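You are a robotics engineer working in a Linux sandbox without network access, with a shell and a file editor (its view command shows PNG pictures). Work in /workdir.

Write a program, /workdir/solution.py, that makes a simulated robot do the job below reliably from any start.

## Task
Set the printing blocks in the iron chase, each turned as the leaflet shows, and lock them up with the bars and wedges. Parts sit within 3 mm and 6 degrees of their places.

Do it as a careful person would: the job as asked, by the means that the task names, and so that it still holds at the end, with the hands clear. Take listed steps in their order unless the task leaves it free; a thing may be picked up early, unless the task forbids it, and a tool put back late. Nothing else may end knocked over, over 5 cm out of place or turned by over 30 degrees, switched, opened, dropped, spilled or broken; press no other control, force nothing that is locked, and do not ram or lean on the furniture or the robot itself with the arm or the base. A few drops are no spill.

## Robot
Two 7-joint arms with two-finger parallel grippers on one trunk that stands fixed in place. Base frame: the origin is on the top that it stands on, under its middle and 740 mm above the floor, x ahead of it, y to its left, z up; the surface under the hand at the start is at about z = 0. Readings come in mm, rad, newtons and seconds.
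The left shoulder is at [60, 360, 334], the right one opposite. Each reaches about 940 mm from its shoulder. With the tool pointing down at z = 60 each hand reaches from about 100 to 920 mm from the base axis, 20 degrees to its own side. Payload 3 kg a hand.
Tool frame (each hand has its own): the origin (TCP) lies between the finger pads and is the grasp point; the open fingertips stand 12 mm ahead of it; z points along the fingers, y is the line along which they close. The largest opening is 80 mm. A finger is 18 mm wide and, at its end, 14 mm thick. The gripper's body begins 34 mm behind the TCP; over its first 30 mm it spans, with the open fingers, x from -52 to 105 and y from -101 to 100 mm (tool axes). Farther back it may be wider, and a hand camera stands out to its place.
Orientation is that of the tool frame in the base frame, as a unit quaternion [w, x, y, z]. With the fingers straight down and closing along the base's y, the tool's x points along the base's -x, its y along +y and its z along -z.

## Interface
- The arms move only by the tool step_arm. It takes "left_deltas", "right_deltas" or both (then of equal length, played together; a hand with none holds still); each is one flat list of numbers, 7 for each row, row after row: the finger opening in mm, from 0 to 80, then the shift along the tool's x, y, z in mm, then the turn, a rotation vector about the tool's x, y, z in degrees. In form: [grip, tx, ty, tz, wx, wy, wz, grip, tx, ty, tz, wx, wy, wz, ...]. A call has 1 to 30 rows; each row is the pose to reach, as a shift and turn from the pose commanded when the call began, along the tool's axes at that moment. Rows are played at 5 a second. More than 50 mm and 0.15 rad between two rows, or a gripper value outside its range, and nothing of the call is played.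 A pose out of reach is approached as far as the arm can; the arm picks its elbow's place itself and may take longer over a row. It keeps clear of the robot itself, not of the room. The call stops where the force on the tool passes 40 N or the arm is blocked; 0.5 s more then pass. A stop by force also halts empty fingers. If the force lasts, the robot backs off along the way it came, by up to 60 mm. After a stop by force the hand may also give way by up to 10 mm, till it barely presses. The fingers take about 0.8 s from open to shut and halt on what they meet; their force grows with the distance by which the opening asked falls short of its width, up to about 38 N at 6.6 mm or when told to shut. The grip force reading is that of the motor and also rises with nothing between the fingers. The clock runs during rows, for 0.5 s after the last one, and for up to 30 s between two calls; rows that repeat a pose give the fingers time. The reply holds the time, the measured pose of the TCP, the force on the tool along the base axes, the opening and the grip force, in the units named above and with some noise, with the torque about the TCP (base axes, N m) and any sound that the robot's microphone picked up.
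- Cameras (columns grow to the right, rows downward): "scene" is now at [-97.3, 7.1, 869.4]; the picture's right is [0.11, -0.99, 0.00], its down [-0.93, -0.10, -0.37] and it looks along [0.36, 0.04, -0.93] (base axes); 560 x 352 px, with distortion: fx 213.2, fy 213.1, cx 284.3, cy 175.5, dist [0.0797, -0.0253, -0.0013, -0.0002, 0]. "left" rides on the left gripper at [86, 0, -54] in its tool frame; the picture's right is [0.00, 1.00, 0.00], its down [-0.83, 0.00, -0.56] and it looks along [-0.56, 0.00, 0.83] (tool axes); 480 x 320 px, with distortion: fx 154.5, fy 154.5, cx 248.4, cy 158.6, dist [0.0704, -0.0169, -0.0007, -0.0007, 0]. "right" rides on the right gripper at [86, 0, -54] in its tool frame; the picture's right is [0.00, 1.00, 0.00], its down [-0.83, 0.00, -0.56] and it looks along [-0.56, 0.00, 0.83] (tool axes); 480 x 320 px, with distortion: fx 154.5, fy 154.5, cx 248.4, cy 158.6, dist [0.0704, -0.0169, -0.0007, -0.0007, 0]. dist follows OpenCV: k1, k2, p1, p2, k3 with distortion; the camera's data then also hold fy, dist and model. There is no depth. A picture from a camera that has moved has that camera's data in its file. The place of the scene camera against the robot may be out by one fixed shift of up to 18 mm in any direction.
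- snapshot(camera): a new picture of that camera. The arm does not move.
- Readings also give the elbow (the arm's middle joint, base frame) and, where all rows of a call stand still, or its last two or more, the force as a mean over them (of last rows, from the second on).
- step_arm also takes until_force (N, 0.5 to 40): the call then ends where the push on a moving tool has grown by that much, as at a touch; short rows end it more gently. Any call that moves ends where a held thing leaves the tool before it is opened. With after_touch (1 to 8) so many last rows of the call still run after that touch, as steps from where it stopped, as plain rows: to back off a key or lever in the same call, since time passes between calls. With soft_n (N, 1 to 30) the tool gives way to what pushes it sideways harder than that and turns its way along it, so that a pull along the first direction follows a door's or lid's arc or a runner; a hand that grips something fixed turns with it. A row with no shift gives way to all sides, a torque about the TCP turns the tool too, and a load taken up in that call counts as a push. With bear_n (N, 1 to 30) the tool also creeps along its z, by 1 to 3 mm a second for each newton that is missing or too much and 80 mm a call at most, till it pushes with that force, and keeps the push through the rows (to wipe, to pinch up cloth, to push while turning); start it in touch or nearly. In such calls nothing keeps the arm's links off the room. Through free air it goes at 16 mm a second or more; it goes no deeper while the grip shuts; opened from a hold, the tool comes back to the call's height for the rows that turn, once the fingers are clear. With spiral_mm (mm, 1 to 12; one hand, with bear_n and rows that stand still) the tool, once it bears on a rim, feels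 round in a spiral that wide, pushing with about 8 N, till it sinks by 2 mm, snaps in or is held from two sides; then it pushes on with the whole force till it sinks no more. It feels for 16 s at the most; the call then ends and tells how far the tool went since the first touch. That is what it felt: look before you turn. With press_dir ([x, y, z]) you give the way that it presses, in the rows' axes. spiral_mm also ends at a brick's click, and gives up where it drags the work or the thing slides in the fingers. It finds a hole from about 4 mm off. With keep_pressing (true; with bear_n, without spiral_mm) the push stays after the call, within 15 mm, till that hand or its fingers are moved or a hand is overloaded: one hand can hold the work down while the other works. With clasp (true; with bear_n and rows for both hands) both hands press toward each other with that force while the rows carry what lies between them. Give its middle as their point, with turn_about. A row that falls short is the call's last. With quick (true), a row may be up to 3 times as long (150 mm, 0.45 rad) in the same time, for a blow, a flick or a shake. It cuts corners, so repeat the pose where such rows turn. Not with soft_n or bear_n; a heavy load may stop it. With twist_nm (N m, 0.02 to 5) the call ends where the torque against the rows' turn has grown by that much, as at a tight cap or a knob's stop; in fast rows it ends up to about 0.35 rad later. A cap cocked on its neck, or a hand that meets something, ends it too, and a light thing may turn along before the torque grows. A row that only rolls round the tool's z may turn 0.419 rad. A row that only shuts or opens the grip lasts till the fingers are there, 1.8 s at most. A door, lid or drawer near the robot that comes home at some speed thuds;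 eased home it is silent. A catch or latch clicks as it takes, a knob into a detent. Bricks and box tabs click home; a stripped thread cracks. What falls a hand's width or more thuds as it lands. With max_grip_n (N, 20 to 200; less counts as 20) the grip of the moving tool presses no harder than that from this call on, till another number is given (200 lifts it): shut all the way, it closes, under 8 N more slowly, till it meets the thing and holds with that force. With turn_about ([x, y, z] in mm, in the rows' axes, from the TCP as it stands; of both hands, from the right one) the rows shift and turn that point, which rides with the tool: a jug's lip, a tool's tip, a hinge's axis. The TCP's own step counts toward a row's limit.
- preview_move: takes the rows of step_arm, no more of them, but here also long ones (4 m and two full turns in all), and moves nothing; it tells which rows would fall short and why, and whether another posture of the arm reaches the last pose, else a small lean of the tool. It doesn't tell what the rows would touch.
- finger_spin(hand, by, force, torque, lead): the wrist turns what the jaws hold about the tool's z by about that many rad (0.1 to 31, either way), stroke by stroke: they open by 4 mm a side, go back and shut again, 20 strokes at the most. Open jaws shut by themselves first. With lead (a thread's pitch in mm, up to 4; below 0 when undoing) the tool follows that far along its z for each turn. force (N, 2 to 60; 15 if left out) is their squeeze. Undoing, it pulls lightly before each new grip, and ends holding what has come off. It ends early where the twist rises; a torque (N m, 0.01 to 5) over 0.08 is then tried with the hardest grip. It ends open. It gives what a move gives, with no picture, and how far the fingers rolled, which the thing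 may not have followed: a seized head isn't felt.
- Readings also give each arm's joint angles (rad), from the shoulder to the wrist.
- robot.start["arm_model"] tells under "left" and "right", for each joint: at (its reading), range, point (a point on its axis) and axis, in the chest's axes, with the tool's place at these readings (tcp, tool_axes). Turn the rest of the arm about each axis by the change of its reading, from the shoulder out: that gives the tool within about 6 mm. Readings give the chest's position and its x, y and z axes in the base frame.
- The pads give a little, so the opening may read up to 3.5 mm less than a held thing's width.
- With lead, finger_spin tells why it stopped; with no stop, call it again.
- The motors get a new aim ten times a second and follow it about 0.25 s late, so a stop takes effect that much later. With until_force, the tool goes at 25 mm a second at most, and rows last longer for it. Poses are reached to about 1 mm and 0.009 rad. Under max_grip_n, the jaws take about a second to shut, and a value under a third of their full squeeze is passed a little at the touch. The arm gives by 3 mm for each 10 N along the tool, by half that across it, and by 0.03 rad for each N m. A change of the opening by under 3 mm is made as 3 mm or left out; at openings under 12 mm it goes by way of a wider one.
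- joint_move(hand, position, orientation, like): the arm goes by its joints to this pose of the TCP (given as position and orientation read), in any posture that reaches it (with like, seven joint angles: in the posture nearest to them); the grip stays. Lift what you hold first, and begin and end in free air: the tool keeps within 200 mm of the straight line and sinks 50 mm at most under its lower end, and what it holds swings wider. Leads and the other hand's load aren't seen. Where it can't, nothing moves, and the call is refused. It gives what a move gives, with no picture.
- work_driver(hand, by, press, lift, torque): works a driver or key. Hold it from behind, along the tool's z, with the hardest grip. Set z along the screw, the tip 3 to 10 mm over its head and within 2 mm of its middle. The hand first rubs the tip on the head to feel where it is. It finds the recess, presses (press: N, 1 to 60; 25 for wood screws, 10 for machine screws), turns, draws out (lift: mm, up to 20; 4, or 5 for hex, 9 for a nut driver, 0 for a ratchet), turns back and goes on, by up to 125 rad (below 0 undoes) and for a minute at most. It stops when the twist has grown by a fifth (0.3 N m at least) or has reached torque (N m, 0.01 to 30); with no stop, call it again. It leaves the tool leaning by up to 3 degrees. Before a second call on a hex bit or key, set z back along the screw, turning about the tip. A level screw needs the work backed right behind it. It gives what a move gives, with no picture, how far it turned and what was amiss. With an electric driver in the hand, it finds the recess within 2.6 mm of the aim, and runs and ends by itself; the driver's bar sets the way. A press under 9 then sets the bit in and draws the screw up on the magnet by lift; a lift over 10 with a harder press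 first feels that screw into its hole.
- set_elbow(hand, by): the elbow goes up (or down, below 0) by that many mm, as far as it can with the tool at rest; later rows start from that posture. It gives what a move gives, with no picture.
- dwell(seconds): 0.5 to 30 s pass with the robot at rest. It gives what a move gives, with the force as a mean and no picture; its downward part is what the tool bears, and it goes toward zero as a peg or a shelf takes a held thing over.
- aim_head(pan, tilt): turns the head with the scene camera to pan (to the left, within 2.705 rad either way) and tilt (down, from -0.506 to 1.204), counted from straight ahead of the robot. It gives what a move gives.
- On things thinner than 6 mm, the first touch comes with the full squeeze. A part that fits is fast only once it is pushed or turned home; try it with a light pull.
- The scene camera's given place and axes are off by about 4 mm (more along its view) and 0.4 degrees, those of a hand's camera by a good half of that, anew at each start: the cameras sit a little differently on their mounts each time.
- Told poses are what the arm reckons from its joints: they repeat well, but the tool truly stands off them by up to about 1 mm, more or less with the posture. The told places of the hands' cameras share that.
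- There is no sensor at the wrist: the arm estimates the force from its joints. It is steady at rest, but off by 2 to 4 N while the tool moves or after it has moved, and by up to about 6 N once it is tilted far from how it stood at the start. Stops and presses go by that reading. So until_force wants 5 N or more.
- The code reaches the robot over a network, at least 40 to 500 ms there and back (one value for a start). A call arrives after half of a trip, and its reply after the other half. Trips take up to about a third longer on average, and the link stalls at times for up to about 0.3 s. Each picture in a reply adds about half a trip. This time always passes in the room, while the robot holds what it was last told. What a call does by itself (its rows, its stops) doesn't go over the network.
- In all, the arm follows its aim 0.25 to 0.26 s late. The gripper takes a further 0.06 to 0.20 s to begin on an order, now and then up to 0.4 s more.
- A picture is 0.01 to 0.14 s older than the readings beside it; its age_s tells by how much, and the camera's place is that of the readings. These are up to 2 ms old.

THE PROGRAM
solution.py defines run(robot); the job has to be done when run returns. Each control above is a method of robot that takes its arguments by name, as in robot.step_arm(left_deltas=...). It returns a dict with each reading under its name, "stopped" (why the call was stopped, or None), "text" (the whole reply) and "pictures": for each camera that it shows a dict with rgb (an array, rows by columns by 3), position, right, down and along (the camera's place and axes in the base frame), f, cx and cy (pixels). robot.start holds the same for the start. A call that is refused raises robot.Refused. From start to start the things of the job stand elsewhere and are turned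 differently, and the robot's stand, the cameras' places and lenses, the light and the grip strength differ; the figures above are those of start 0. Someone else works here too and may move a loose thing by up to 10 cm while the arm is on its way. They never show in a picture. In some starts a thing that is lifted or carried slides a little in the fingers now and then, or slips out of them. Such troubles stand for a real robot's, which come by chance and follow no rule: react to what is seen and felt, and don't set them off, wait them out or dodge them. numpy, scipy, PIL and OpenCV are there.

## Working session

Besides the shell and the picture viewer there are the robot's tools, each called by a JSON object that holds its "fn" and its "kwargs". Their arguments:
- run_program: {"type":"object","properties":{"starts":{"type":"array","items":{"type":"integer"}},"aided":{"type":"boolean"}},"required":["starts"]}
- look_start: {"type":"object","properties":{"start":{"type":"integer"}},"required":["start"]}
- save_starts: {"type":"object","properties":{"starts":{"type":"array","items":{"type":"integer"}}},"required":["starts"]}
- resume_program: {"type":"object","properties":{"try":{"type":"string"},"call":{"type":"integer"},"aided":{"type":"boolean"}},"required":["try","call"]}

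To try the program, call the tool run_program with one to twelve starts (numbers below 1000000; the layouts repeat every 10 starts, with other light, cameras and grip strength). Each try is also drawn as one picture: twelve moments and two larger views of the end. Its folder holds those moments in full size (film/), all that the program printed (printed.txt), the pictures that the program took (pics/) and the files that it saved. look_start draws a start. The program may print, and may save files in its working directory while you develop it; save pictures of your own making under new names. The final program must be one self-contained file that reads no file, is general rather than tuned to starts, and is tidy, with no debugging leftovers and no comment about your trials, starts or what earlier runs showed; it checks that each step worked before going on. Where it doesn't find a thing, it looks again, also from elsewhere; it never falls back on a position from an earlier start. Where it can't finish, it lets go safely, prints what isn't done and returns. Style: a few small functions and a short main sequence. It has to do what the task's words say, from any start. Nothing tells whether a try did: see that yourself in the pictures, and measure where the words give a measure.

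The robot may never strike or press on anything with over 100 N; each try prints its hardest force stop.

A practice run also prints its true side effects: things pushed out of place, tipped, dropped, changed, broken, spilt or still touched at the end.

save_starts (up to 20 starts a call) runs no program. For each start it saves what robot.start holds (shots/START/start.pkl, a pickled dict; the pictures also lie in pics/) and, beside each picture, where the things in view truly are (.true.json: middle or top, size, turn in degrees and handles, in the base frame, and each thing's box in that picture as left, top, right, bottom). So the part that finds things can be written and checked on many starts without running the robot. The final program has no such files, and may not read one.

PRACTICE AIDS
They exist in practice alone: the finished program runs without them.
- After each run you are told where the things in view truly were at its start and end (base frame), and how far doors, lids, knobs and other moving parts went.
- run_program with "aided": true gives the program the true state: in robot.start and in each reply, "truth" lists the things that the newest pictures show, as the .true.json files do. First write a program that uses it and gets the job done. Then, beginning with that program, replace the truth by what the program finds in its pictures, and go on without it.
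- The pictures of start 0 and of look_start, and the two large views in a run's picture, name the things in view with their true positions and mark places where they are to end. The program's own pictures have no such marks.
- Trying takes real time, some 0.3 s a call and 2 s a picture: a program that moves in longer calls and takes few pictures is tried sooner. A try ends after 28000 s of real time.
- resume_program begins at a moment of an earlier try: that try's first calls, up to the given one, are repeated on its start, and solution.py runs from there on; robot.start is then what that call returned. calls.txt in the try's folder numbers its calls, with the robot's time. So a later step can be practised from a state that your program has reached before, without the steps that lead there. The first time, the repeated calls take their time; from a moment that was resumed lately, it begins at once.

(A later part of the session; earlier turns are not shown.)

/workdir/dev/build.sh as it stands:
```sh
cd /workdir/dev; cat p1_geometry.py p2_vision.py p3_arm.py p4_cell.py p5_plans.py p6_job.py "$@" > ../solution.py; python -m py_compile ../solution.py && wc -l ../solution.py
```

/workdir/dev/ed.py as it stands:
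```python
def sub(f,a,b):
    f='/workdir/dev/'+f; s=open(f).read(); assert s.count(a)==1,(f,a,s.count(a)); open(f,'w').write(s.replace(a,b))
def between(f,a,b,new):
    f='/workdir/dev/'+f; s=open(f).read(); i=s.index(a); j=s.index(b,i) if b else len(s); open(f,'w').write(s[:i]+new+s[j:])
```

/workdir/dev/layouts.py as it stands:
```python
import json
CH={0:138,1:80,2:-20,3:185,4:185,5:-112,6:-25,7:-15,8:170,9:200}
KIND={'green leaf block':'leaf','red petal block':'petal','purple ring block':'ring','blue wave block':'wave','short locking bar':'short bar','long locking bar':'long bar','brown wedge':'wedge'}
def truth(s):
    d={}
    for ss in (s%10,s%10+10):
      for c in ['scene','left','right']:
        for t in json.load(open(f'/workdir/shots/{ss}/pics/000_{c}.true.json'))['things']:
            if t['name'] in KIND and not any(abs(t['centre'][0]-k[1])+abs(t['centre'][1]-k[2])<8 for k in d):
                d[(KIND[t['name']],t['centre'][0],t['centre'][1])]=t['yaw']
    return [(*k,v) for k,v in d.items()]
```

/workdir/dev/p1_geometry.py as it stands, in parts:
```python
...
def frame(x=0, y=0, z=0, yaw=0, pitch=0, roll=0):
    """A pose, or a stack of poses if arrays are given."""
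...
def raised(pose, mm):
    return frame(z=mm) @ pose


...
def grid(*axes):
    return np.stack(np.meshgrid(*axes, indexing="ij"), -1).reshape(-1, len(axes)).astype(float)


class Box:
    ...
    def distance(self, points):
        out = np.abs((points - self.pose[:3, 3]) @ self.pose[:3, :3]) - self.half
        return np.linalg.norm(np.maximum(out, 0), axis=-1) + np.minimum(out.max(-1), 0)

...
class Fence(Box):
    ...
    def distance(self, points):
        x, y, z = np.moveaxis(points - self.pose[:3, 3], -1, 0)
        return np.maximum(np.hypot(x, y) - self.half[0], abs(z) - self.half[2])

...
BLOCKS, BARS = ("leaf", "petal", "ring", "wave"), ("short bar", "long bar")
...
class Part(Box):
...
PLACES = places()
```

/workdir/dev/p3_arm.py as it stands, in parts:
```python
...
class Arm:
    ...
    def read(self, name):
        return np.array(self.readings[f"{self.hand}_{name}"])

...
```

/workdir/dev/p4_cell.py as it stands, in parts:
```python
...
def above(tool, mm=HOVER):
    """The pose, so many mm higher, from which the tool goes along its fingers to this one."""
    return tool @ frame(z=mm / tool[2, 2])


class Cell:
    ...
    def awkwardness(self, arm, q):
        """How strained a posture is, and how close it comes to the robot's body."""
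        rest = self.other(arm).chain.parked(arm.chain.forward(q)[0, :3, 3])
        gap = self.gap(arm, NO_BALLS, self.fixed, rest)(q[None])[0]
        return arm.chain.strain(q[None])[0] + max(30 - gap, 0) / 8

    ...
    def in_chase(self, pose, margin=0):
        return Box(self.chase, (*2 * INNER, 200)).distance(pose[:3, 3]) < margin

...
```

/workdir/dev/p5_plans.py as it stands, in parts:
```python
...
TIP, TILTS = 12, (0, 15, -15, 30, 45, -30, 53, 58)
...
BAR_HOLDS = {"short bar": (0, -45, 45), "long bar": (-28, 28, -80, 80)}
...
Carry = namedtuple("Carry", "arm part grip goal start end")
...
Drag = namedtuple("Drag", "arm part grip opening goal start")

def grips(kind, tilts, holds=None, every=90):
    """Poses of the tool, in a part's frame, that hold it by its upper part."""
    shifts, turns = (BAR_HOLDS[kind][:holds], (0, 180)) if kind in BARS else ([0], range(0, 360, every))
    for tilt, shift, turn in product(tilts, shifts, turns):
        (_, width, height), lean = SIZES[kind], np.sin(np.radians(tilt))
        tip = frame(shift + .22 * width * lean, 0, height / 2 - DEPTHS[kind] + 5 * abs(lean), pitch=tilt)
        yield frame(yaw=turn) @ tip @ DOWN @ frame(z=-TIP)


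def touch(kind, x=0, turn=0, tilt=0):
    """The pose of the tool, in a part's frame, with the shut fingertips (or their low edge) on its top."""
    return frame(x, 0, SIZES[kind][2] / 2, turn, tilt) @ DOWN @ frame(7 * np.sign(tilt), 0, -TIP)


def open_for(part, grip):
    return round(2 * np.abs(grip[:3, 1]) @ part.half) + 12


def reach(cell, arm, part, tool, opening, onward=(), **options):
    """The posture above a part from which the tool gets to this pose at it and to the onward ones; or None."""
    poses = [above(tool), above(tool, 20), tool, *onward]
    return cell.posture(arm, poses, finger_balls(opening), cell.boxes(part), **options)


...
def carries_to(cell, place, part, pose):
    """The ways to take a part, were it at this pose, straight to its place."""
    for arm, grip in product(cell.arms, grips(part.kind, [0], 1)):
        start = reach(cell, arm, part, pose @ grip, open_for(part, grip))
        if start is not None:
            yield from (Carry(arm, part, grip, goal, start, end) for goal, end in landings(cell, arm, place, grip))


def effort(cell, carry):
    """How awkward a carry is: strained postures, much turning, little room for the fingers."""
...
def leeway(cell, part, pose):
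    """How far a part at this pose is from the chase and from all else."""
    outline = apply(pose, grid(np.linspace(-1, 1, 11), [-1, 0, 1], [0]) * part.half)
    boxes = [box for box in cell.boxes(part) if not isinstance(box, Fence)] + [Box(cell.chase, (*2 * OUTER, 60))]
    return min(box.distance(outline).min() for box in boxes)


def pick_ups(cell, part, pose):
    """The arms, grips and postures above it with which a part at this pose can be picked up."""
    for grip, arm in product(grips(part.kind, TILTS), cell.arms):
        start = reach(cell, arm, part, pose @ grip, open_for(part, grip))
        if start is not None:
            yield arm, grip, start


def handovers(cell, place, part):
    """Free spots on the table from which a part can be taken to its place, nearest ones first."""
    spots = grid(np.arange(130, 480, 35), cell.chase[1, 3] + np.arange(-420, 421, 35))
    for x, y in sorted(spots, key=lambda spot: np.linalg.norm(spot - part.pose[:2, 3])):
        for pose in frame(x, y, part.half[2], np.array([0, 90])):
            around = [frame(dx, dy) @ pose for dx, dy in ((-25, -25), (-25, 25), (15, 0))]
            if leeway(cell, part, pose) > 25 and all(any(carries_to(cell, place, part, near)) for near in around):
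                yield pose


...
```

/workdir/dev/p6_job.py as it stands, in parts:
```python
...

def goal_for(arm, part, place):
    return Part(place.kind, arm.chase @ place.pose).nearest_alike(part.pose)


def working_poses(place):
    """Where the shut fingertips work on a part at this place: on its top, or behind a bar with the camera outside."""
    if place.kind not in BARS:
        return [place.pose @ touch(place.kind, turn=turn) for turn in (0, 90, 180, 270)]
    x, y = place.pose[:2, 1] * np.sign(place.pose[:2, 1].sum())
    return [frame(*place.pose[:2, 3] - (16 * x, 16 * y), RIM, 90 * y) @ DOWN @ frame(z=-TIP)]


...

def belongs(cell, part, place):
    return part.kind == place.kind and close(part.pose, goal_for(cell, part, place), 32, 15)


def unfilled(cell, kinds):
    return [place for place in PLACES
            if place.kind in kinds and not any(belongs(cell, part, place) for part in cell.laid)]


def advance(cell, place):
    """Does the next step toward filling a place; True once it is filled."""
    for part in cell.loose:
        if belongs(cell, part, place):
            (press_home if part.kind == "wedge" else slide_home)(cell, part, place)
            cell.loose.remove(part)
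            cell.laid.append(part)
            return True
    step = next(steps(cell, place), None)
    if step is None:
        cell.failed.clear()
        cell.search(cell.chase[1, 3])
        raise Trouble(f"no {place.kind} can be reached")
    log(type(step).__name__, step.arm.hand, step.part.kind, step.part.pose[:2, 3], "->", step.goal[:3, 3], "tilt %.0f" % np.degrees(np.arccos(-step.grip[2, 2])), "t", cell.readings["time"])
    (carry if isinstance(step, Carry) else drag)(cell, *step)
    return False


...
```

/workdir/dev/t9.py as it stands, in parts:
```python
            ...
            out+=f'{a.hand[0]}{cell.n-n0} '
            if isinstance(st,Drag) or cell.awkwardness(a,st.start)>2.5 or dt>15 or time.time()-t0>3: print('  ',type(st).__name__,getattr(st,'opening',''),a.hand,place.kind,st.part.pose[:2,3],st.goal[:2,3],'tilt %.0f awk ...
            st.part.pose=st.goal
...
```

```bash
cd /workdir/dev; python - <<'E'
from ed import *
between('p5_plans.py','def handovers','@@@' and None,'''def handovers(cell, part, shunned):
    """Free spots on the table from which a part can be taken to a place of its kind, nearest ones first."""
    place = next((place for place in unfilled(cell, [part.kind]) + PLACES if place.kind == part.kind))
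    spots = grid(np.arange(130, 480, 35), cell.chase[1, 3] + np.arange(-420, 421, 35))
    for x, y in sorted(spots, key=lambda spot: np.linalg.norm(spot - part.pose[:2, 3])):
        for pose in frame(x, y, part.half[2], np.array([0, 90])):
            around = [frame(dx, dy) @ pose for dx, dy in ((-25, -25), (-25, 25), (15, 0))]
            if leeway(cell, part, pose) > 25 and not any(crowds(Part(part.kind, pose), other) for other in shunned):
                if all(any(carries_to(cell, place, part, near)) for near in around):
                    yield pose


def ferries(cell, part, shunned=()):
    """The ways to take a part to a spot from which it can be taken to its place, away from the shunned parts."""
    options = list(pick_ups(cell, part, part.pose))
    options.sort(key=lambda way: cell.awkwardness(way[0], way[2]) + 3 * way[1][2, 2])
    turns = (0, 180) if part.kind in BARS else (0, 90, 180, 270)
    for some in filter(None, (options[:2], options[2:])):
        for spot in handovers(cell, part, shunned):
            for (arm, grip, start), turn in product(some, turns):
                goal = spot @ frame(yaw=turn)
                end = reach(cell, arm, part, goal @ grip, open_for(part, grip), margin=5)
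                if end is not None and cell.awkwardness(arm, end) < 3:
                    yield Carry(arm, part, grip, goal, start, end)


def pinches(part):
    """Shallow grips at any angle to a part's sides, each with its opening."""
    return [(raised(grip, 4), open_for(part, grip)) for grip in grips(part.kind, TILTS, every=10)]


def touches(part):
    """Poses of the shut fingertips on a part's top, each with the opening 0."""
    ways = product({0, *BAR_HOLDS.get(part.kind, ())}, range(0, 360, 10), TILTS)
    return [(touch(part.kind, x, turn, tilt), 0) for x, turn, tilt in ways]


def drags(cell, part, holds):
    """The ways to draw a part that can't be picked up, by one of these holds, to where it can."""
    margin, ways = min(leeway(cell, part, part.pose) - 1, 5), []
    for mm, angle in product((40, 70, 110), np.radians(np.arange(0, 360, 30))):
        way = np.linspace(part.pose, frame(mm * np.cos(angle), mm * np.sin(angle)) @ part.pose, 7)
        if all(leeway(cell, part, pose) > margin for pose in way[1:]) and leeway(cell, part, way[-1]) > 15:
            if any(cell.awkwardness(arm, start) < 2.5 for arm, _, start in pick_ups(cell, part, way[-1])):
                ways.append(way)
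    for grip, opening in holds:
        starts = [(arm, reach(cell, arm, part, part.pose @ grip, opening)) for arm in cell.arms]
        starts = [(arm, start) for arm, start in starts if start is not None]
        for (arm, start), way in product(sorted(starts, key=lambda one: cell.awkwardness(*one)), ways):
            onward = [*way[2::2] @ grip, above(way[-1] @ grip)]
            if reach(cell, arm, part, part.pose @ grip, opening, onward, guess=start) is not None:
                yield Drag(arm, part, grip, opening, way[-1], start)


def steps(cell, place):
    """The ways to get a loose part to this place or at least nearer to it, best ones first."""
    strays = [part for part in cell.loose if cell.in_chase(part.pose, 25)]
    parts = strays or [part for part in cell.loose if part.kind == place.kind]
    direct = [way for part in parts if part.kind == place.kind for way in carries_to(cell, place, part, part.pose)]
    yield from sorted(direct, key=lambda carry: effort(cell, carry))
    for part in parts:
        yield from ferries(cell, part)
    for part in parts:
        yield from drags(cell, part, pinches(part))
    for part, other in product(parts, cell.loose):
        if other is not part and crowds(other, part):
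            yield from ferries(cell, other, parts)
    for part in parts:
        yield from drags(cell, part, touches(part))
''')
sub('p5_plans.py','def pick_ups(','''def crowds(part, other):
    """Whether a part lies so near another that it may be in the way of a leaning hand."""
    return part.distance(other.pose[:3, 3]) < 150


def pick_ups(''')
sub('p5_plans.py','ways = product({0, *BAR_HOLDS.get(part.kind, ())}, range(0, 360, 10), TILTS)\n    return [(touch(part.kind, x, turn, tilt), 0) for x, turn, tilt in ways]','ways = product(TILTS, BAR_HOLDS.get(part.kind, [0]), range(0, 360, 10))\n    return [(touch(part.kind, x, turn, tilt), 0) for tilt, x, turn in ways]')
s=open('p6_job.py').read()
a=s.index('def belongs'); b=s.index('def advance'); blk=s[a:b]; s=s[:a]+s[b:]
a=s.index('def goal_for'); b=s.index('def working_poses'); blk=s[a:b]+blk; s=s[:a]+s[b:]
open('p6_job.py','w').write(s)
sub('p5_plans.py','def grips(',blk+'def grips(')
sub('t9.py',"if isinstance(st,Drag) or","if isinstance(st,Drag) or st.part.kind!=place.kind or")
sub('t9.py',"a.hand,place.kind,st.part","a.hand,st.part.kind,st.part")
E
(python t9.py 01234 > /tmp/a.txt 2>&1 &  python t9.py 56789 > /tmp/b.txt 2>&1; wait); cat /tmp/a.txt /tmp/b.txt | cut -c1-170 | grep -v "tilt 0 awk [2-4]" | head -70
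```

```text
layout 0 18 {}
   l3 r3 l3 l4 l3 l3 r4 r4 r5 l3 r3 r2 r2 r2 l3 l2 l2 r3 r2 r2 r3 l3  17s
layout 1 17 {}
   Drag 50 left wedge [92.6 20.1] [112.6 -14.5] tilt 58 awk 0.3 1.6 0.0
   r3 r2 r2 l3 l3 l3 r3 l3 l3 r5 l3 l3 r3 r2 l3 l2 r4 r2 l4 l3 r3 l3 l2 l6 l3  18s
layout 2 17 {}
  route the left arm finds no way wave [ -2. 205.] [130.  165.6]
   Carry  left wave [ -2. 205.] [130.  165.6] tilt 45 awk 3.9 0.4 0.2
   l2 l2 r3 l4 r3 l4 r4 r3 l3 l2 l3 l4 r3 l3 r3 l4 l2 r3 r2 l3 r3  10s
layout 3 17 {}
   Carry  left ring [   9. -161.] [270.  -55.1] tilt 15 awk 2.7 1.1 0.7
   Drag 0 right long bar [442. 228.] [462.  262.6] tilt 0 awk 0.0 0.8 0.0
   l2 r3 r2 l4 r3 l5 l3 l4 r3 l4 r3 r3 r3 l3 r3 l3 r3 l3 r3 l4 r3 r1 r4 r3 r2 r2 l3  31s
layout 4 17 {}
   Drag 0 right wave [173. 279.] [153.  244.4] tilt 45 awk 2.5 1.7 0.0
  route the left arm finds no way wedge [377.1  44.3] [375.   14.4]
   r2 r2 r3 l3 l3 r3 l3 r4 l4 l4 l4 l4 r3 r3 l3 r3 r1 r3 r2 r2 l4 r3 r2 r2 l2 r3  34s
layout 5 17 {}
   Carry  left wedge [  96. -205.] [ 130.  -179.2] tilt 15 awk 3.2 0.2 0.0
   r3 r4 r2 r2 l3 r3 l5 l3 l3 r3 r2 l4 r3 l3 l2 l3 r3 l3 l2 r3 l3  12s
layout 6 17 {}
   r3 l3 r4 l3 r3 l4 l3 r3 r3 l3 r3 r4 r3 r3 l3 l2 r3 l4 r3 l3 l2  5s
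layout 7 17 {}
   Carry  left wedge [ 429.  -112.5] [ 375. -186.] tilt 0 awk 0.0 1.6 0.0
   Drag 0 left short bar [497.  31.] [462.4  11. ] tilt 0 awk 0.0 2.6 0.0
   r2 l4 l4 l2 r3 l3 r3 l4 r3 l3 r3 l3 r3 l3 r4 r4 l3 l1 l4 l2 l2 r3 r2 l3 r4 r2  12s
layout 8 18 {}
   l2 r3 l3 r3 l3 r3 r2 l3 l5 l3 r3 r2 r3 r3 l3 r4 r3 r2 r2 r2 l4 l2  16s
layout 9 18 {}
   r2 r2 l3 l2 r3 r2 l3 l3 l2 r3 r2 l4 r3 l4 r3 r2 l4 r4 r2 r2 l3 r3  30s
```

```bash
cd /workdir; sh dev/build.sh log.py; python -m pyflakes solution.py 2>&1 | head
```

```text
1330 ../solution.py
python3.13: No module named pyflakes
```

{"fn": "run_program", "kwargs": {"starts": [1,3,4,7]}}

```text
start 1: the program ran to its end; ended at 1279 s after 662 calls; force stops 6, the hardest at 66 N; side effects: none; picture: runs/022_start1/film.png
truly, at the start (base frame, mm): green leaf block middle [175.0, 246.0, 14.0], turned 81.0 degrees; red petal block middle [260.0, -225.0, 14.0], turned -23.0 degrees; red petal block middle [290.0, 314.0, 14.0], turned 34.0 degrees; green leaf block middle [36.0, -212.0, 14.0], turned -45.0 degrees; purple ring block middle [148.0, -244.0, 14.0], turned -151.0 degrees; red petal block middle [340.0, -120.0, 14.0], turned 47.0 degrees; purple ring block middle [444.0, 252.0, 14.0], turned 59.0 degrees; blue wave block middle [305.0, 469.0, 14.0], turned 94.0 degrees; blue wave block middle [368.0, -320.0, 14.0], turned -106.0 degrees; blue wave block middle [462.0, 10.0, 14.0], turned 170.0 degrees; blue wave block middle [453.0, 115.0, 14.0], turned -89.0 degrees; short locking bar middle [473.0, -111.0, 7.0], turned 51.0 degrees; long locking bar middle [434.0, 443.0, 7.0], turned 85.0 degrees; brown wedge middle [111.0, -61.0, 13.0], turned 130.0 degrees; brown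 wedge middle [343.0, -241.0, 13.0], turned -63.0 degrees; brown wedge middle [93.0, 21.0, 13.0], turned 24.0 degrees
truly, at the end (base frame, mm): green leaf block middle [371.0, 178.0, 20.0], turned 0.0 degrees; red petal block middle [326.0, 133.0, 20.0], turned 0.0 degrees; red petal block middle [371.0, 133.0, 20.0], turned -90.0 degrees; green leaf block middle [371.0, 43.0, 20.0], turned -90.0 degrees; purple ring block middle [326.0, 43.0, 20.0], turned -180.0 degrees; red petal block middle [326.0, 88.0, 20.0], turned 90.0 degrees; red petal block middle [371.0, 88.0, 20.0], turned -180.0 degrees; purple ring block middle [326.0, 178.0, 20.0], turned 90.0 degrees; blue wave block middle [281.0, 42.0, 20.0], turned -90.0 degrees; blue wave block middle [281.0, 88.0, 20.0], turned -90.0 degrees; blue wave block middle [281.0, 133.0, 20.0], turned -90.0 degrees; blue wave block middle [281.0, 178.0, 20.0], turned -90.0 degrees; short locking bar middle [326.0, 13.0, 13.0], turned 0.0 degrees; long locking bar middle [252.0, 90.0, 13.0], turned -90.0 degrees; brown wedge middle [230.0, 155.0, 19.0], turned 180.0 degrees; brown wedge middle [229.0, 65.0, 19.0], turned -91.0 degrees

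  lower [-0.4 -0.9 -0.1 -0.   0.1  0.2] None
Carry right wedge [305.  -85.5] -> [229.6 154.6  18.5] tilt 0 t 1089.5
  look wedge [ 1.2  1.1 -1.4] rating 1.76
  lower [-0.3 -0.4  0.6 -0.1 -0.4  0.1] None
  grip 29.2 27.0
  lower [-1.   0.3  0.4  0.3  0.3  0.3] None
  bear [ 0.8 -0.3 -0.2  0.1 -0.  -0.1] None [-3.6 -7.7 19.1]
  look wedge [-0.7 -0.5 -1. ] rating 2.03
  home [-0.7 -0.5 -1. ]
Carry left wedge [ 342.3 -241.3] -> [229.1  63.7  18.5] tilt 0 t 1131.1
  look wedge [-0.7  0.6 -0.7] rating 1.49
  lower [ 0.1 -0.3 -0.4  0.2  0.1 -0.2] None
  grip 29.2 26.8
  lower [ 0.3 -0.  -0.4 -0.2  0.1  0.1] None
  bear [-0.4  0.5 -0.2 -0.1 -0.  -0.3] stopped in row 6 [ 0.1  1.9 -0.9]
  look wedge [ 0.5 -0.3  0.9] rating 1.91
  home [ 0.5 -0.3  0.9]
Drag left wedge [95.4 17.2] -> [115.4 -17.5  12.5] tilt 58 t 1172.8
  look wedge [ 4.4 -6.  -8.4] rating 1.31
  lower [ 1.  -0.6  0.6  0.   0.3  0.2] None
  pinch 29.2 26.9
  look wedge [ 4.7  2.5 20. ] rating 1.90
Carry left wedge [115.1  -7.1] -> [ 130.  -120.5   12.5] tilt 53 t 1197.3
  look wedge [-0.4  0.3  0.9] rating 1.80
  lower [ 0.2 -0.6  0.6 -0.1  0.1 -0. ] None
  grip 29.2 26.7
  lower [ 0.3  0.3 -0.7 -0.3  0.1  0.3] None
Carry left wedge [ 130.  -120.5] -> [326.1 -10.4  18.5] tilt 0 t 1228.1
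  look wedge [ 0.2 -0.5 -0.5] rating 1.68
  lower [ 0.8  0.1  0.  -0.  -0.2  0.3] None
  grip 29.2 26.8
  lower [-0.4  0.7 -0.4  0.   0.   0. ] None
  bear [-0.6  0.4 -0.2  0.   0.   0. ] None [-5.1  7.4 21.4]
  look wedge [0.2 0.8 0.3] rating 1.93
  home [0.2 0.8 0.3]
inspect leaf [-0.6  0.1  0.1] 1.32 [ 0.  0. -0.] 0.00
inspect petal [ 0.5 -0.2 -0.2] 1.39 [-0.3  0.2  0.1] 1.42
inspect petal [ 0.  0. -0.] 0.00 [-0.5 -0.5  0.1] 1.42
inspect leaf [-0.5 -0.1 -0.2] 1.31 [ 0.  -0.5 -0.3] 1.33
inspect ring [ 0.1  0.8 -0.9] 1.39 [ 0.  0. -0.] 0.00
inspect petal [-0.4 -0.8 -0.2] 1.40 [ 0.1  0.2 -0.2] 1.42
inspect petal [-0.8 -0.4  0.3] 1.39 [-0.  -0.5 -0. ] 1.44
inspect ring [-0.5 -0.2  0.2] 1.37 [ 0.2 -0.5  0.7] 1.41
inspect wave [-1.3  0.   0.1] 1.40 [ 0.  0. -0.] 0.00
inspect wave [-1.1 -0.2 -0.6] 1.40 [-0.3 -0.3  0.2] 1.35
inspect wave [-1.  -0.2  0. ] 1.41 [-0.3 -0.5 -0. ] 1.38
inspect wave [-0.9 -0.3 -0.3] 1.40 [-0.3 -0.6 -0.1] 1.38
inspect short bar [ 0.  0. -0.] 0.00 [-0.6 -0.8  0.2] 2.43
inspect long bar [-0.3  0.1 -0. ] 2.09 [-0.4  0.4  0.2] 0.00
inspect wedge [0.3 3.6 1.5] 1.36 [-0.4 -1.  -0.5] 2.04
inspect wedge [ 0.4  0.1 -0.2] 1.82 [ 0.5 -0.3  2.2] 1.99
inspect wedge [ 0.1  0.4 -3.7] 1.84 [-0.   1.4  0. ] 1.85

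start 3: the program ran to its end; ended at 1085 s after 639 calls; force stops 2, the hardest at 40 N; side effects: none; picture: runs/022_start3/film.png
truly, at the start (base frame, mm): green leaf block middle [283.0, 482.0, 14.0], turned 97.0 degrees; red petal block middle [273.0, -55.0, 14.0], turned 124.0 degrees; red petal block middle [276.0, 588.0, 14.0], turned 113.0 degrees; green leaf block middle [132.0, 245.0, 14.0], turned 92.0 degrees; purple ring block middle [9.0, -161.0, 14.0], turned -62.0 degrees; red petal block middle [136.0, 43.0, 14.0], turned 152.0 degrees; purple ring block middle [379.0, 416.0, 14.0], turned 90.0 degrees; blue wave block middle [379.0, 493.0, 14.0], turned 41.0 degrees; blue wave block middle [262.0, -141.0, 14.0], turned -4.0 degrees; blue wave block middle [193.0, -34.0, 14.0], turned 76.0 degrees; blue wave block middle [377.0, 572.0, 14.0], turned 31.0 degrees; short locking bar middle [409.0, -79.0, 7.0], turned 90.0 degrees; long locking bar middle [442.0, 228.0, 7.0], turned 81.0 degrees; brown wedge middle [323.0, 18.0, 13.0], turned -103.0 degrees; brown wedge middle [121.0, -131.0, 13.0], turned 12.0 degrees; brown wedge middle [452.0, 46.0, 13.0], turned -108.0 degrees
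truly, at the end (base frame, mm): green leaf block middle [371.0, 278.0, 20.0], turned -180.0 degrees; red petal block middle [371.0, 233.0, 20.0], turned -90.0 degrees; red petal block middle [371.0, 188.0, 20.0], turned -180.0 degrees; green leaf block middle [371.0, 143.0, 20.0], turned -180.0 degrees; purple ring block middle [326.0, 143.0, 20.0], turned -90.0 degrees; red petal block middle [326.0, 233.0, 20.0], turned 0.0 degrees; red petal block middle [326.0, 188.0, 20.0], turned 90.0 degrees; purple ring block middle [326.0, 278.0, 20.0], turned -90.0 degrees; blue wave block middle [281.0, 143.0, 20.0], turned -90.0 degrees; blue wave block middle [281.0, 233.0, 20.0], turned -90.0 degrees; blue wave block middle [281.0, 278.0, 20.0], turned -90.0 degrees; blue wave block middle [281.0, 188.0, 20.0], turned -90.0 degrees; short locking bar middle [326.0, 113.0, 13.0], turned 180.0 degrees; long locking bar middle [252.0, 191.0, 13.0], turned 90.0 degrees; brown wedge middle [229.0, 165.0, 19.0], turned 0.0 degrees; brown wedge middle [326.0, 89.0, 19.0], turned -180.0 degrees
2.  -0.3 -0.3] 1.42
inspect petal [-0.2 -0.5  0.4] 1.41 [-0.5 -2.  -0.3] 1.43
inspect ring [ 0.1 -0.2 -0.9] 1.41 [-0.4 -1.8  0.4] 1.43
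inspect wave [-0.6 -0.4  0.1] 1.41 [ 0.  0. -0.] 0.00
inspect wave [-0.6 -0.3 -0. ] 1.41 [-0.5 -2.1 -0.8] 1.34
inspect wave [-0.5 -0.3 -0.1] 1.41 [-0.7 -1.9 -0.1] 1.36
inspect wave [-0.4 -0.3 -0.1] 1.41 [-0.8 -1.9 -0.1] 1.36
inspect short bar [ 0.  0. -0.] 0.00 [0.8 1.9 0.1] 2.01
inspect long bar [ 0.5 -0.2  0.1] 2.03 [-1.3  0.8 -0.1] 0.00
Carry right wedge [452.   46.1] -> [228.9 254.9  18.5] tilt 0 t 967.0
  look wedge [-0.1 -0.2  2.1] rating 1.95
  lower [ 0.2  0.5 -0.2 -0.   0.  -0.2] None
  grip 29.3 27.3
  lower [ 0.   0.3 -0.1 -0.   0.2  0. ] None
  bear [ 0.2 -1.1 -0.3  0.1  0.1 -0.4] None [-2.7 -5.7 17.6]
  look wedge [-0.9 -0.2 -0.3] rating 1.98
  home [-0.9 -0.2 -0.3]
Carry right wedge [323.2  19.2] -> [229.  164.3  18.5] tilt 0 t 1002.3
  look wedge [-0.6  0.4  0. ] rating 1.89
  lower [-0.2 -0.5  0.6  0.2 -0.  -0.3] None
  grip 29.3 26.6
  lower [-0.6 -0.3 -0.1  0.3  0.  -0.3] None
  bear [ 0.1 -0.1 -0.3 -0.   0.  -0.3] None [-2.7 -6.3 21.3]
  look wedge [-0.9  0.4 -1.8] rating 2.08
  home [-0.9  0.4 -1.8]
Carry left wedge [ 121.2 -131. ] -> [325.3  88.7  18.5] tilt 0 t 1031.2
  look wedge [-1.2  0.8 -0.3] rating 1.33
  lower [0.2 0.7 0.  0.2 0.3 0.1] None
  grip 29.3 26.8
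  lower [ 2.2  0.5 -2.3  0.   0.2  0. ] stopped in row 4
  bear [ 0.3 -0.8 -0.6 -0.  -0.3  0. ] stopped in row 3 [ 0.5 -0.1 -0.6]
  look wedge [ 0.7 -0.  -0.3] rating 1.89
  home [ 0.7 -0.  -0.3]
inspect leaf [-0.3  0.2  0.3] 1.33 [ 0. -0. -0.] 0.00
inspect petal [-0.2  0.  -0.6] 1.41 [ 0.1  2.5 -0.2] 1.41
inspect petal [ 0.  0. -0.] 0.00 [-2.4  0.1  0. ] 1.41
inspect leaf [-0.3 -0.3  0.1] 1.34 [-2.2  0.4  0.1] 1.36
inspect ring [0.1 0.  0.3] 1.38 [ 0.  0. -0.] 0.00
inspect petal [-0.1 -0.1  0.2] 1.40 [ 2.4 -0.1 -0.3] 1.41
inspect petal [ 0.1 -0.5  0.4] 1.41 [-0.4 -2.3 -0.3] 1.42
inspect ring [ 0.4 -0.3 -0.3] 1.41 [-0.2 -2.1  0.8] 1.43
inspect wave [-0.4 -0.1  0.1] 1.41 [ 0.  0. -0.] 0.00
inspect wave [-0.3 -0.2  0. ] 1.41 [-0.4 -2.5 -0.4] 1.34
inspect wave [-0.3 -0.3 -0.2] 1.42 [-0.5 -2.3 -0. ] 1.36
inspect wave [-0.2 -0.3  0. ] 1.42 [-0.6 -2.1 -0.1] 1.36
inspect short bar [ 0.  0. -0.] 0.00 [0.9 1.9 0.3] 2.23
inspect long bar [ 0.4 -0.3  0.3] 2.26 [-1.   0.6  0. ] 0.00
inspect wedge [-0.5 -0.3  1.6] 1.90 [-0.5  2.4  2.2] 1.91
inspect wedge [-0.2  0.3  0.3] 1.39 [ 1.2 -0.6 -1. ] 1.93
inspect wedge [ 0.9  0.9 -2.8] 1.77 [ 3.5 -0.1  0.2] 1.48

start 4: the program ran to its end; ended at 1356 s after 739 calls; force stops 4, the hardest at 60 N; side effects: none; picture: runs/022_start4/film.png
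truly, at the start (base frame, mm): green leaf block middle [461.0, 322.0, 14.0], turned -51.0 degrees; red petal block middle [470.0, 15.0, 14.0], turned -97.0 degrees; red petal block middle [180.0, 360.0, 14.0], turned 124.0 degrees; green leaf block middle [382.0, -223.0, 14.0], turned 176.0 degrees; purple ring block middle [150.0, -101.0, 14.0], turned 141.0 degrees; red petal block middle [242.0, 475.0, 14.0], turned 70.0 degrees; red petal block middle [91.0, 175.0, 14.0], turned -40.0 degrees; purple ring block middle [50.0, 546.0, 14.0], turned 93.0 degrees; blue wave block middle [302.0, 349.0, 14.0], turned -16.0 degrees; blue wave block middle [215.0, -189.0, 14.0], turned 1.0 degrees; blue wave block middle [469.0, -173.0, 14.0], turned -97.0 degrees; blue wave block middle [173.0, 279.0, 14.0], turned 104.0 degrees; short locking bar middle [384.0, -101.0, 7.0], turned -88.0 degrees; long locking bar middle [383.0, 502.0, 7.0], turned -81.0 degrees; brown wedge middle [464.0, 92.0, 13.0], turned -152.0 degrees; brown wedge middle [456.0, 194.0, 13.0], turned 87.0 degrees
truly, at the end (base frame, mm): green leaf block middle [372.0, 278.0, 20.0], turned 0.0 degrees; red petal block middle [372.0, 233.0, 20.0], turned -90.0 degrees; red petal block middle [327.0, 232.0, 20.0], turned 0.0 degrees; green leaf block middle [372.0, 143.0, 20.0], turned -90.0 degrees; purple ring block middle [327.0, 277.0, 20.0], turned -180.0 degrees; red petal block middle [327.0, 187.0, 20.0], turned 90.0 degrees; red petal block middle [372.0, 188.0, 20.0], turned 180.0 degrees; purple ring block middle [327.0, 142.0, 20.0], turned 0.0 degrees; blue wave block middle [282.0, 232.0, 20.0], turned -90.0 degrees; blue wave block middle [282.0, 187.0, 20.0], turned -90.0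 degrees; blue wave block middle [282.0, 277.0, 20.0], turned -90.0 degrees; blue wave block middle [282.0, 142.0, 20.0], turned -90.0 degrees; short locking bar middle [326.0, 113.0, 13.0], turned 0.0 degrees; long locking bar middle [252.0, 189.0, 13.0], turned -90.0 degrees; brown wedge middle [229.0, 254.0, 19.0], turned -90.0 degrees; brown wedge middle [230.0, 164.0, 19.0], turned 89.0 degrees
g 1.81
  home [ 7.8  0.2 -0.6]
Trying again: the wedge does not go home.
  bear [-0.4  0.9 -0.4 -0.1 -0.1 -0.3] None [-3.1 -6.3 18.1]
  look wedge [ 0.3 -0.1 -0.7] rating 1.80
  home [ 8.1  0.1 -1.3]
Trying again: the wedge does not go home.
  bear [-0.1  0.4 -0.4 -0.1  0.1  0.2] None [-2.4 -7.4 19. ]
  look wedge [-0.2  0.   1. ] rating 1.79
  home [ 7.8  0.1 -0.3]
Trying again: the wedge does not go home.
  bear [-0.7  0.5 -0.3 -0.1 -0.1  0.1] None [-2.  -4.4 16.8]
  look wedge [ 0.4 -0.2 -0.3] rating 1.81
  home [ 8.2 -0.1 -0.6]
Trying again: the wedge does not go home.
  bear [-0.2  1.1 -0.3  0.   0.   0.1] None [-3.1 -8.  19.8]
  look wedge [0.  0.3 0. ] rating 1.82
  home [ 8.2  0.2 -0.6]
Trying again: the wedge does not go home.
  bear [-0.4  1.1 -0.2 -0.1  0.  -0.2] None [-1.6 -6.4 19.1]
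  look wedge [-0.5 -0.2  0.1] rating 1.83
  home [ 7.7 -0.  -0.5]
Trying again: the wedge does not go home.
  bear [-0.3  0.9 -0.2 -0.1  0.  -0.2] None [-2.1 -6.9 18.1]
  look wedge [ 0.8 -0.  -1.7] rating 1.83
  home [ 8.5 -0.1 -2.1]
Trying again: the wedge does not go home.
  bear [ 0.6  1.2 -0.3 -0.2  0.   0.2] None [-3.3 -6.9 17.9]
  look wedge [-0.2  0.   0.4] rating 1.83
  home [ 8.3 -0.  -1.7]
Trying again: the wedge does not go home.
  bear [ 0.3  0.5 -0.3 -0.1 -0.1 -0.1] None [-2.2 -5.9 18.9]
  look wedge [ 0.1  0.3 -0.6] rating 1.85
  home [ 8.4  0.3 -2.3]
Trying again: the wedge does not go home.
  bear [-0.1  0.7 -0.2 -0.1  0.   0.1] None [-2.7 -6.  18.6]
  look wedge [-0.5  0.   1.5] rating 1.84
  home [ 7.9  0.3 -0.8]
Trying again: the wedge does not go home.
  bear [ 0.2  0.9 -0.3 -0.1  0.   0.1] None [-2.3 -5.7 17.3]
  look wedge [-0.1 -0.3  0.5] rating 1.83
  home [ 7.8 -0.  -0.3]
Trying again: the wedge does not go home.
  bear [-0.5  0.9 -0.3 -0.1  0.   0.1] None [-2.4 -7.7 18.8]
  look wedge [ 0.4  0.1 -0.6] rating 1.84
  home [ 8.2  0.1 -0.9]
Trying again: the wedge does not go home.
  bear [-0.4  0.7 -0.1 -0.1  0.  -0. ] None [-2.2 -5.1 18.3]
  look wedge [-0.6 -0.   0.1] rating 1.86
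  home [ 7.5  0.1 -0.7]
Trying again: the wedge does not go home.
  bear [-0.4  0.6 -0.3 -0.1  0.  -0. ] None [-1.9 -7.3 19. ]
  look wedge [ 0.3  0.2 -0.5] rating 1.85
  home [ 7.9  0.3 -1.3]
Trying again: the wedge does not go home.
  bear [ 0.   0.6 -0.3  0.   0.   0.1] None [-2.9 -9.  19.2]
  look wedge [ 0.3 -0.6  0.4] rating 1.85
  home [ 8.2 -0.4 -0.9]
Trying again: the wedge does not go home.
Not done: a wedge could not be set. Still to set: wedge, wedge.

start 7: the program ran to its end; ended at 857 s after 489 calls; force stops 3, the hardest at 40 N; side effects: none; picture: runs/022_start7/film.png
truly, at the start (base frame, mm): green leaf block middle [164.0, 189.0, 14.0], turned -35.0 degrees; red petal block middle [239.0, -361.0, 14.0], turned -29.0 degrees; red petal block middle [134.0, 21.0, 14.0], turned 132.0 degrees; green leaf block middle [341.0, -256.0, 14.0], turned 96.0 degrees; purple ring block middle [201.0, -262.0, 14.0], turned 70.0 degrees; red petal block middle [438.0, 95.0, 14.0], turned -174.0 degrees; red petal block middle [104.0, -66.0, 14.0], turned 70.0 degrees; purple ring block middle [325.0, 159.0, 14.0], turned -63.0 degrees; blue wave block middle [408.0, 191.0, 14.0], turned -77.0 degrees; blue wave block middle [262.0, -433.0, 14.0], turned 180.0 degrees; blue wave block middle [200.0, -170.0, 14.0], turned -84.0 degrees; blue wave block middle [216.0, 329.0, 14.0], turned -153.0 degrees; short locking bar middle [497.0, 31.0, 7.0], turned -87.0 degrees; long locking bar middle [270.0, 405.0, 7.0], turned -172.0 degrees; brown wedge middle [515.0, -442.0, 13.0], turned 51.0 degrees; brown wedge middle [438.0, -170.0, 13.0], turned 19.0 degrees
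truly, at the end (base frame, mm): green leaf block middle [371.0, 78.0, 20.0], turned -90.0 degrees; red petal block middle [371.0, -12.0, 20.0], turned -180.0 degrees; red petal block middle [326.0, -12.0, 20.0], turned 90.0 degrees; green leaf block middle [371.0, -57.0, 20.0], turned 90.0 degrees; purple ring block middle [326.0, -57.0, 20.0], turned 90.0 degrees; red petal block middle [371.0, 33.0, 20.0], turned -90.0 degrees; red petal block middle [326.0, 33.0, 20.0], turned 0.0 degrees; purple ring block middle [326.0, 78.0, 20.0], turned -90.0 degrees; blue wave block middle [281.0, 78.0, 20.0], turned -90.0 degrees; blue wave block middle [281.0, -57.0, 20.0], turned -90.0 degrees; blue wave block middle [281.0, 33.0, 20.0], turned -90.0 degrees; blue wave block middle [281.0, -12.0, 20.0], turned -90.0 degrees; short locking bar middle [322.0, -87.0, 13.0], turned -180.0 degrees; long locking bar middle [270.0, 405.0, 7.0], turned -172.0 degrees; brown wedge middle [515.0, -442.0, 13.0], turned 51.0 degrees; brown wedge middle [438.0, -170.0, 13.0], turned 19.0 degrees
as.
Carry left long bar [269.1 403.5] -> [305. 409.   7.] tilt 15 t 696.2
  look long bar [-0.4  1.5  0. ] rating 0.00
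Trying again: a long bar is not where it was.
Carry left long bar [269.6 403.5] -> [305. 409.   7.] tilt 15 t 706.5
  look long bar [-13.9   1.3   0.1] rating 0.00
Trying again: a long bar is not where it was.
Carry left long bar [269.8 403.4] -> [305. 409.   7.] tilt 15 t 716.8
  look long bar [-14.1   1.8   0.1] rating 0.00
Trying again: a long bar is not where it was.
Carry left long bar [269.5 403.3] -> [305. 409.   7.] tilt 15 t 727.2
  look long bar [-0.4  1.8  0.3] rating 0.00
Trying again: a long bar is not where it was.
Carry left long bar [269.7 403.4] -> [305. 409.   7.] tilt 15 t 737.6
  look long bar [-0.7  1.9  0.1] rating 0.00
Trying again: a long bar is not where it was.
Carry left long bar [269.4 403.3] -> [305. 409.   7.] tilt 15 t 747.9
  look long bar [-0.3  1.7 -0.1] rating 0.00
Trying again: a long bar is not where it was.
Carry left long bar [269.3 403.6] -> [305. 409.   7.] tilt 15 t 758.2
  look long bar [ 0.2  1.7 -0. ] rating 0.00
Trying again: a long bar is not where it was.
Carry left long bar [269.5 403.4] -> [305. 409.   7.] tilt 15 t 768.6
  look long bar [-0.2  1.8  0. ] rating 0.00
Trying again: a long bar is not where it was.
Carry left long bar [269.6 403.2] -> [305. 409.   7.] tilt 15 t 779.0
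  look long bar [0.1 1.8 0. ] rating 0.00
Trying again: a long bar is not where it was.
Carry left long bar [269.4 403.3] -> [305. 409.   7.] tilt 15 t 789.4
  look long bar [-0.3  1.5  0.2] rating 0.00
Trying again: a long bar is not where it was.
Carry left long bar [269.4 403.4] -> [305. 409.   7.] tilt 15 t 799.8
  look long bar [-0.2  1.7 -0.1] rating 0.00
Trying again: a long bar is not where it was.
Carry left long bar [269.5 403.3] -> [305. 409.   7.] tilt 15 t 810.2
  look long bar [-0.6  1.7  0.2] rating 0.00
Trying again: a long bar is not where it was.
Carry left long bar [269.4 403.2] -> [305. 409.   7.] tilt 15 t 820.7
  look long bar [-0.2  2.   0.2] rating 0.00
Trying again: a long bar is not where it was.
Carry left long bar [269.2 403.4] -> [305. 409.   7.] tilt 15 t 831.4
  look long bar [0.  1.7 0. ] rating 0.00
Trying again: a long bar is not where it was.
Carry left long bar [269.5 403.1] -> [305. 409.   7.] tilt 15 t 841.8
  look long bar [0.3 2.1 0.1] rating 0.00
Trying again: a long bar is not where it was.
Not done: a long bar could not be set. Still to set: long bar, wedge, wedge, wedge.
```

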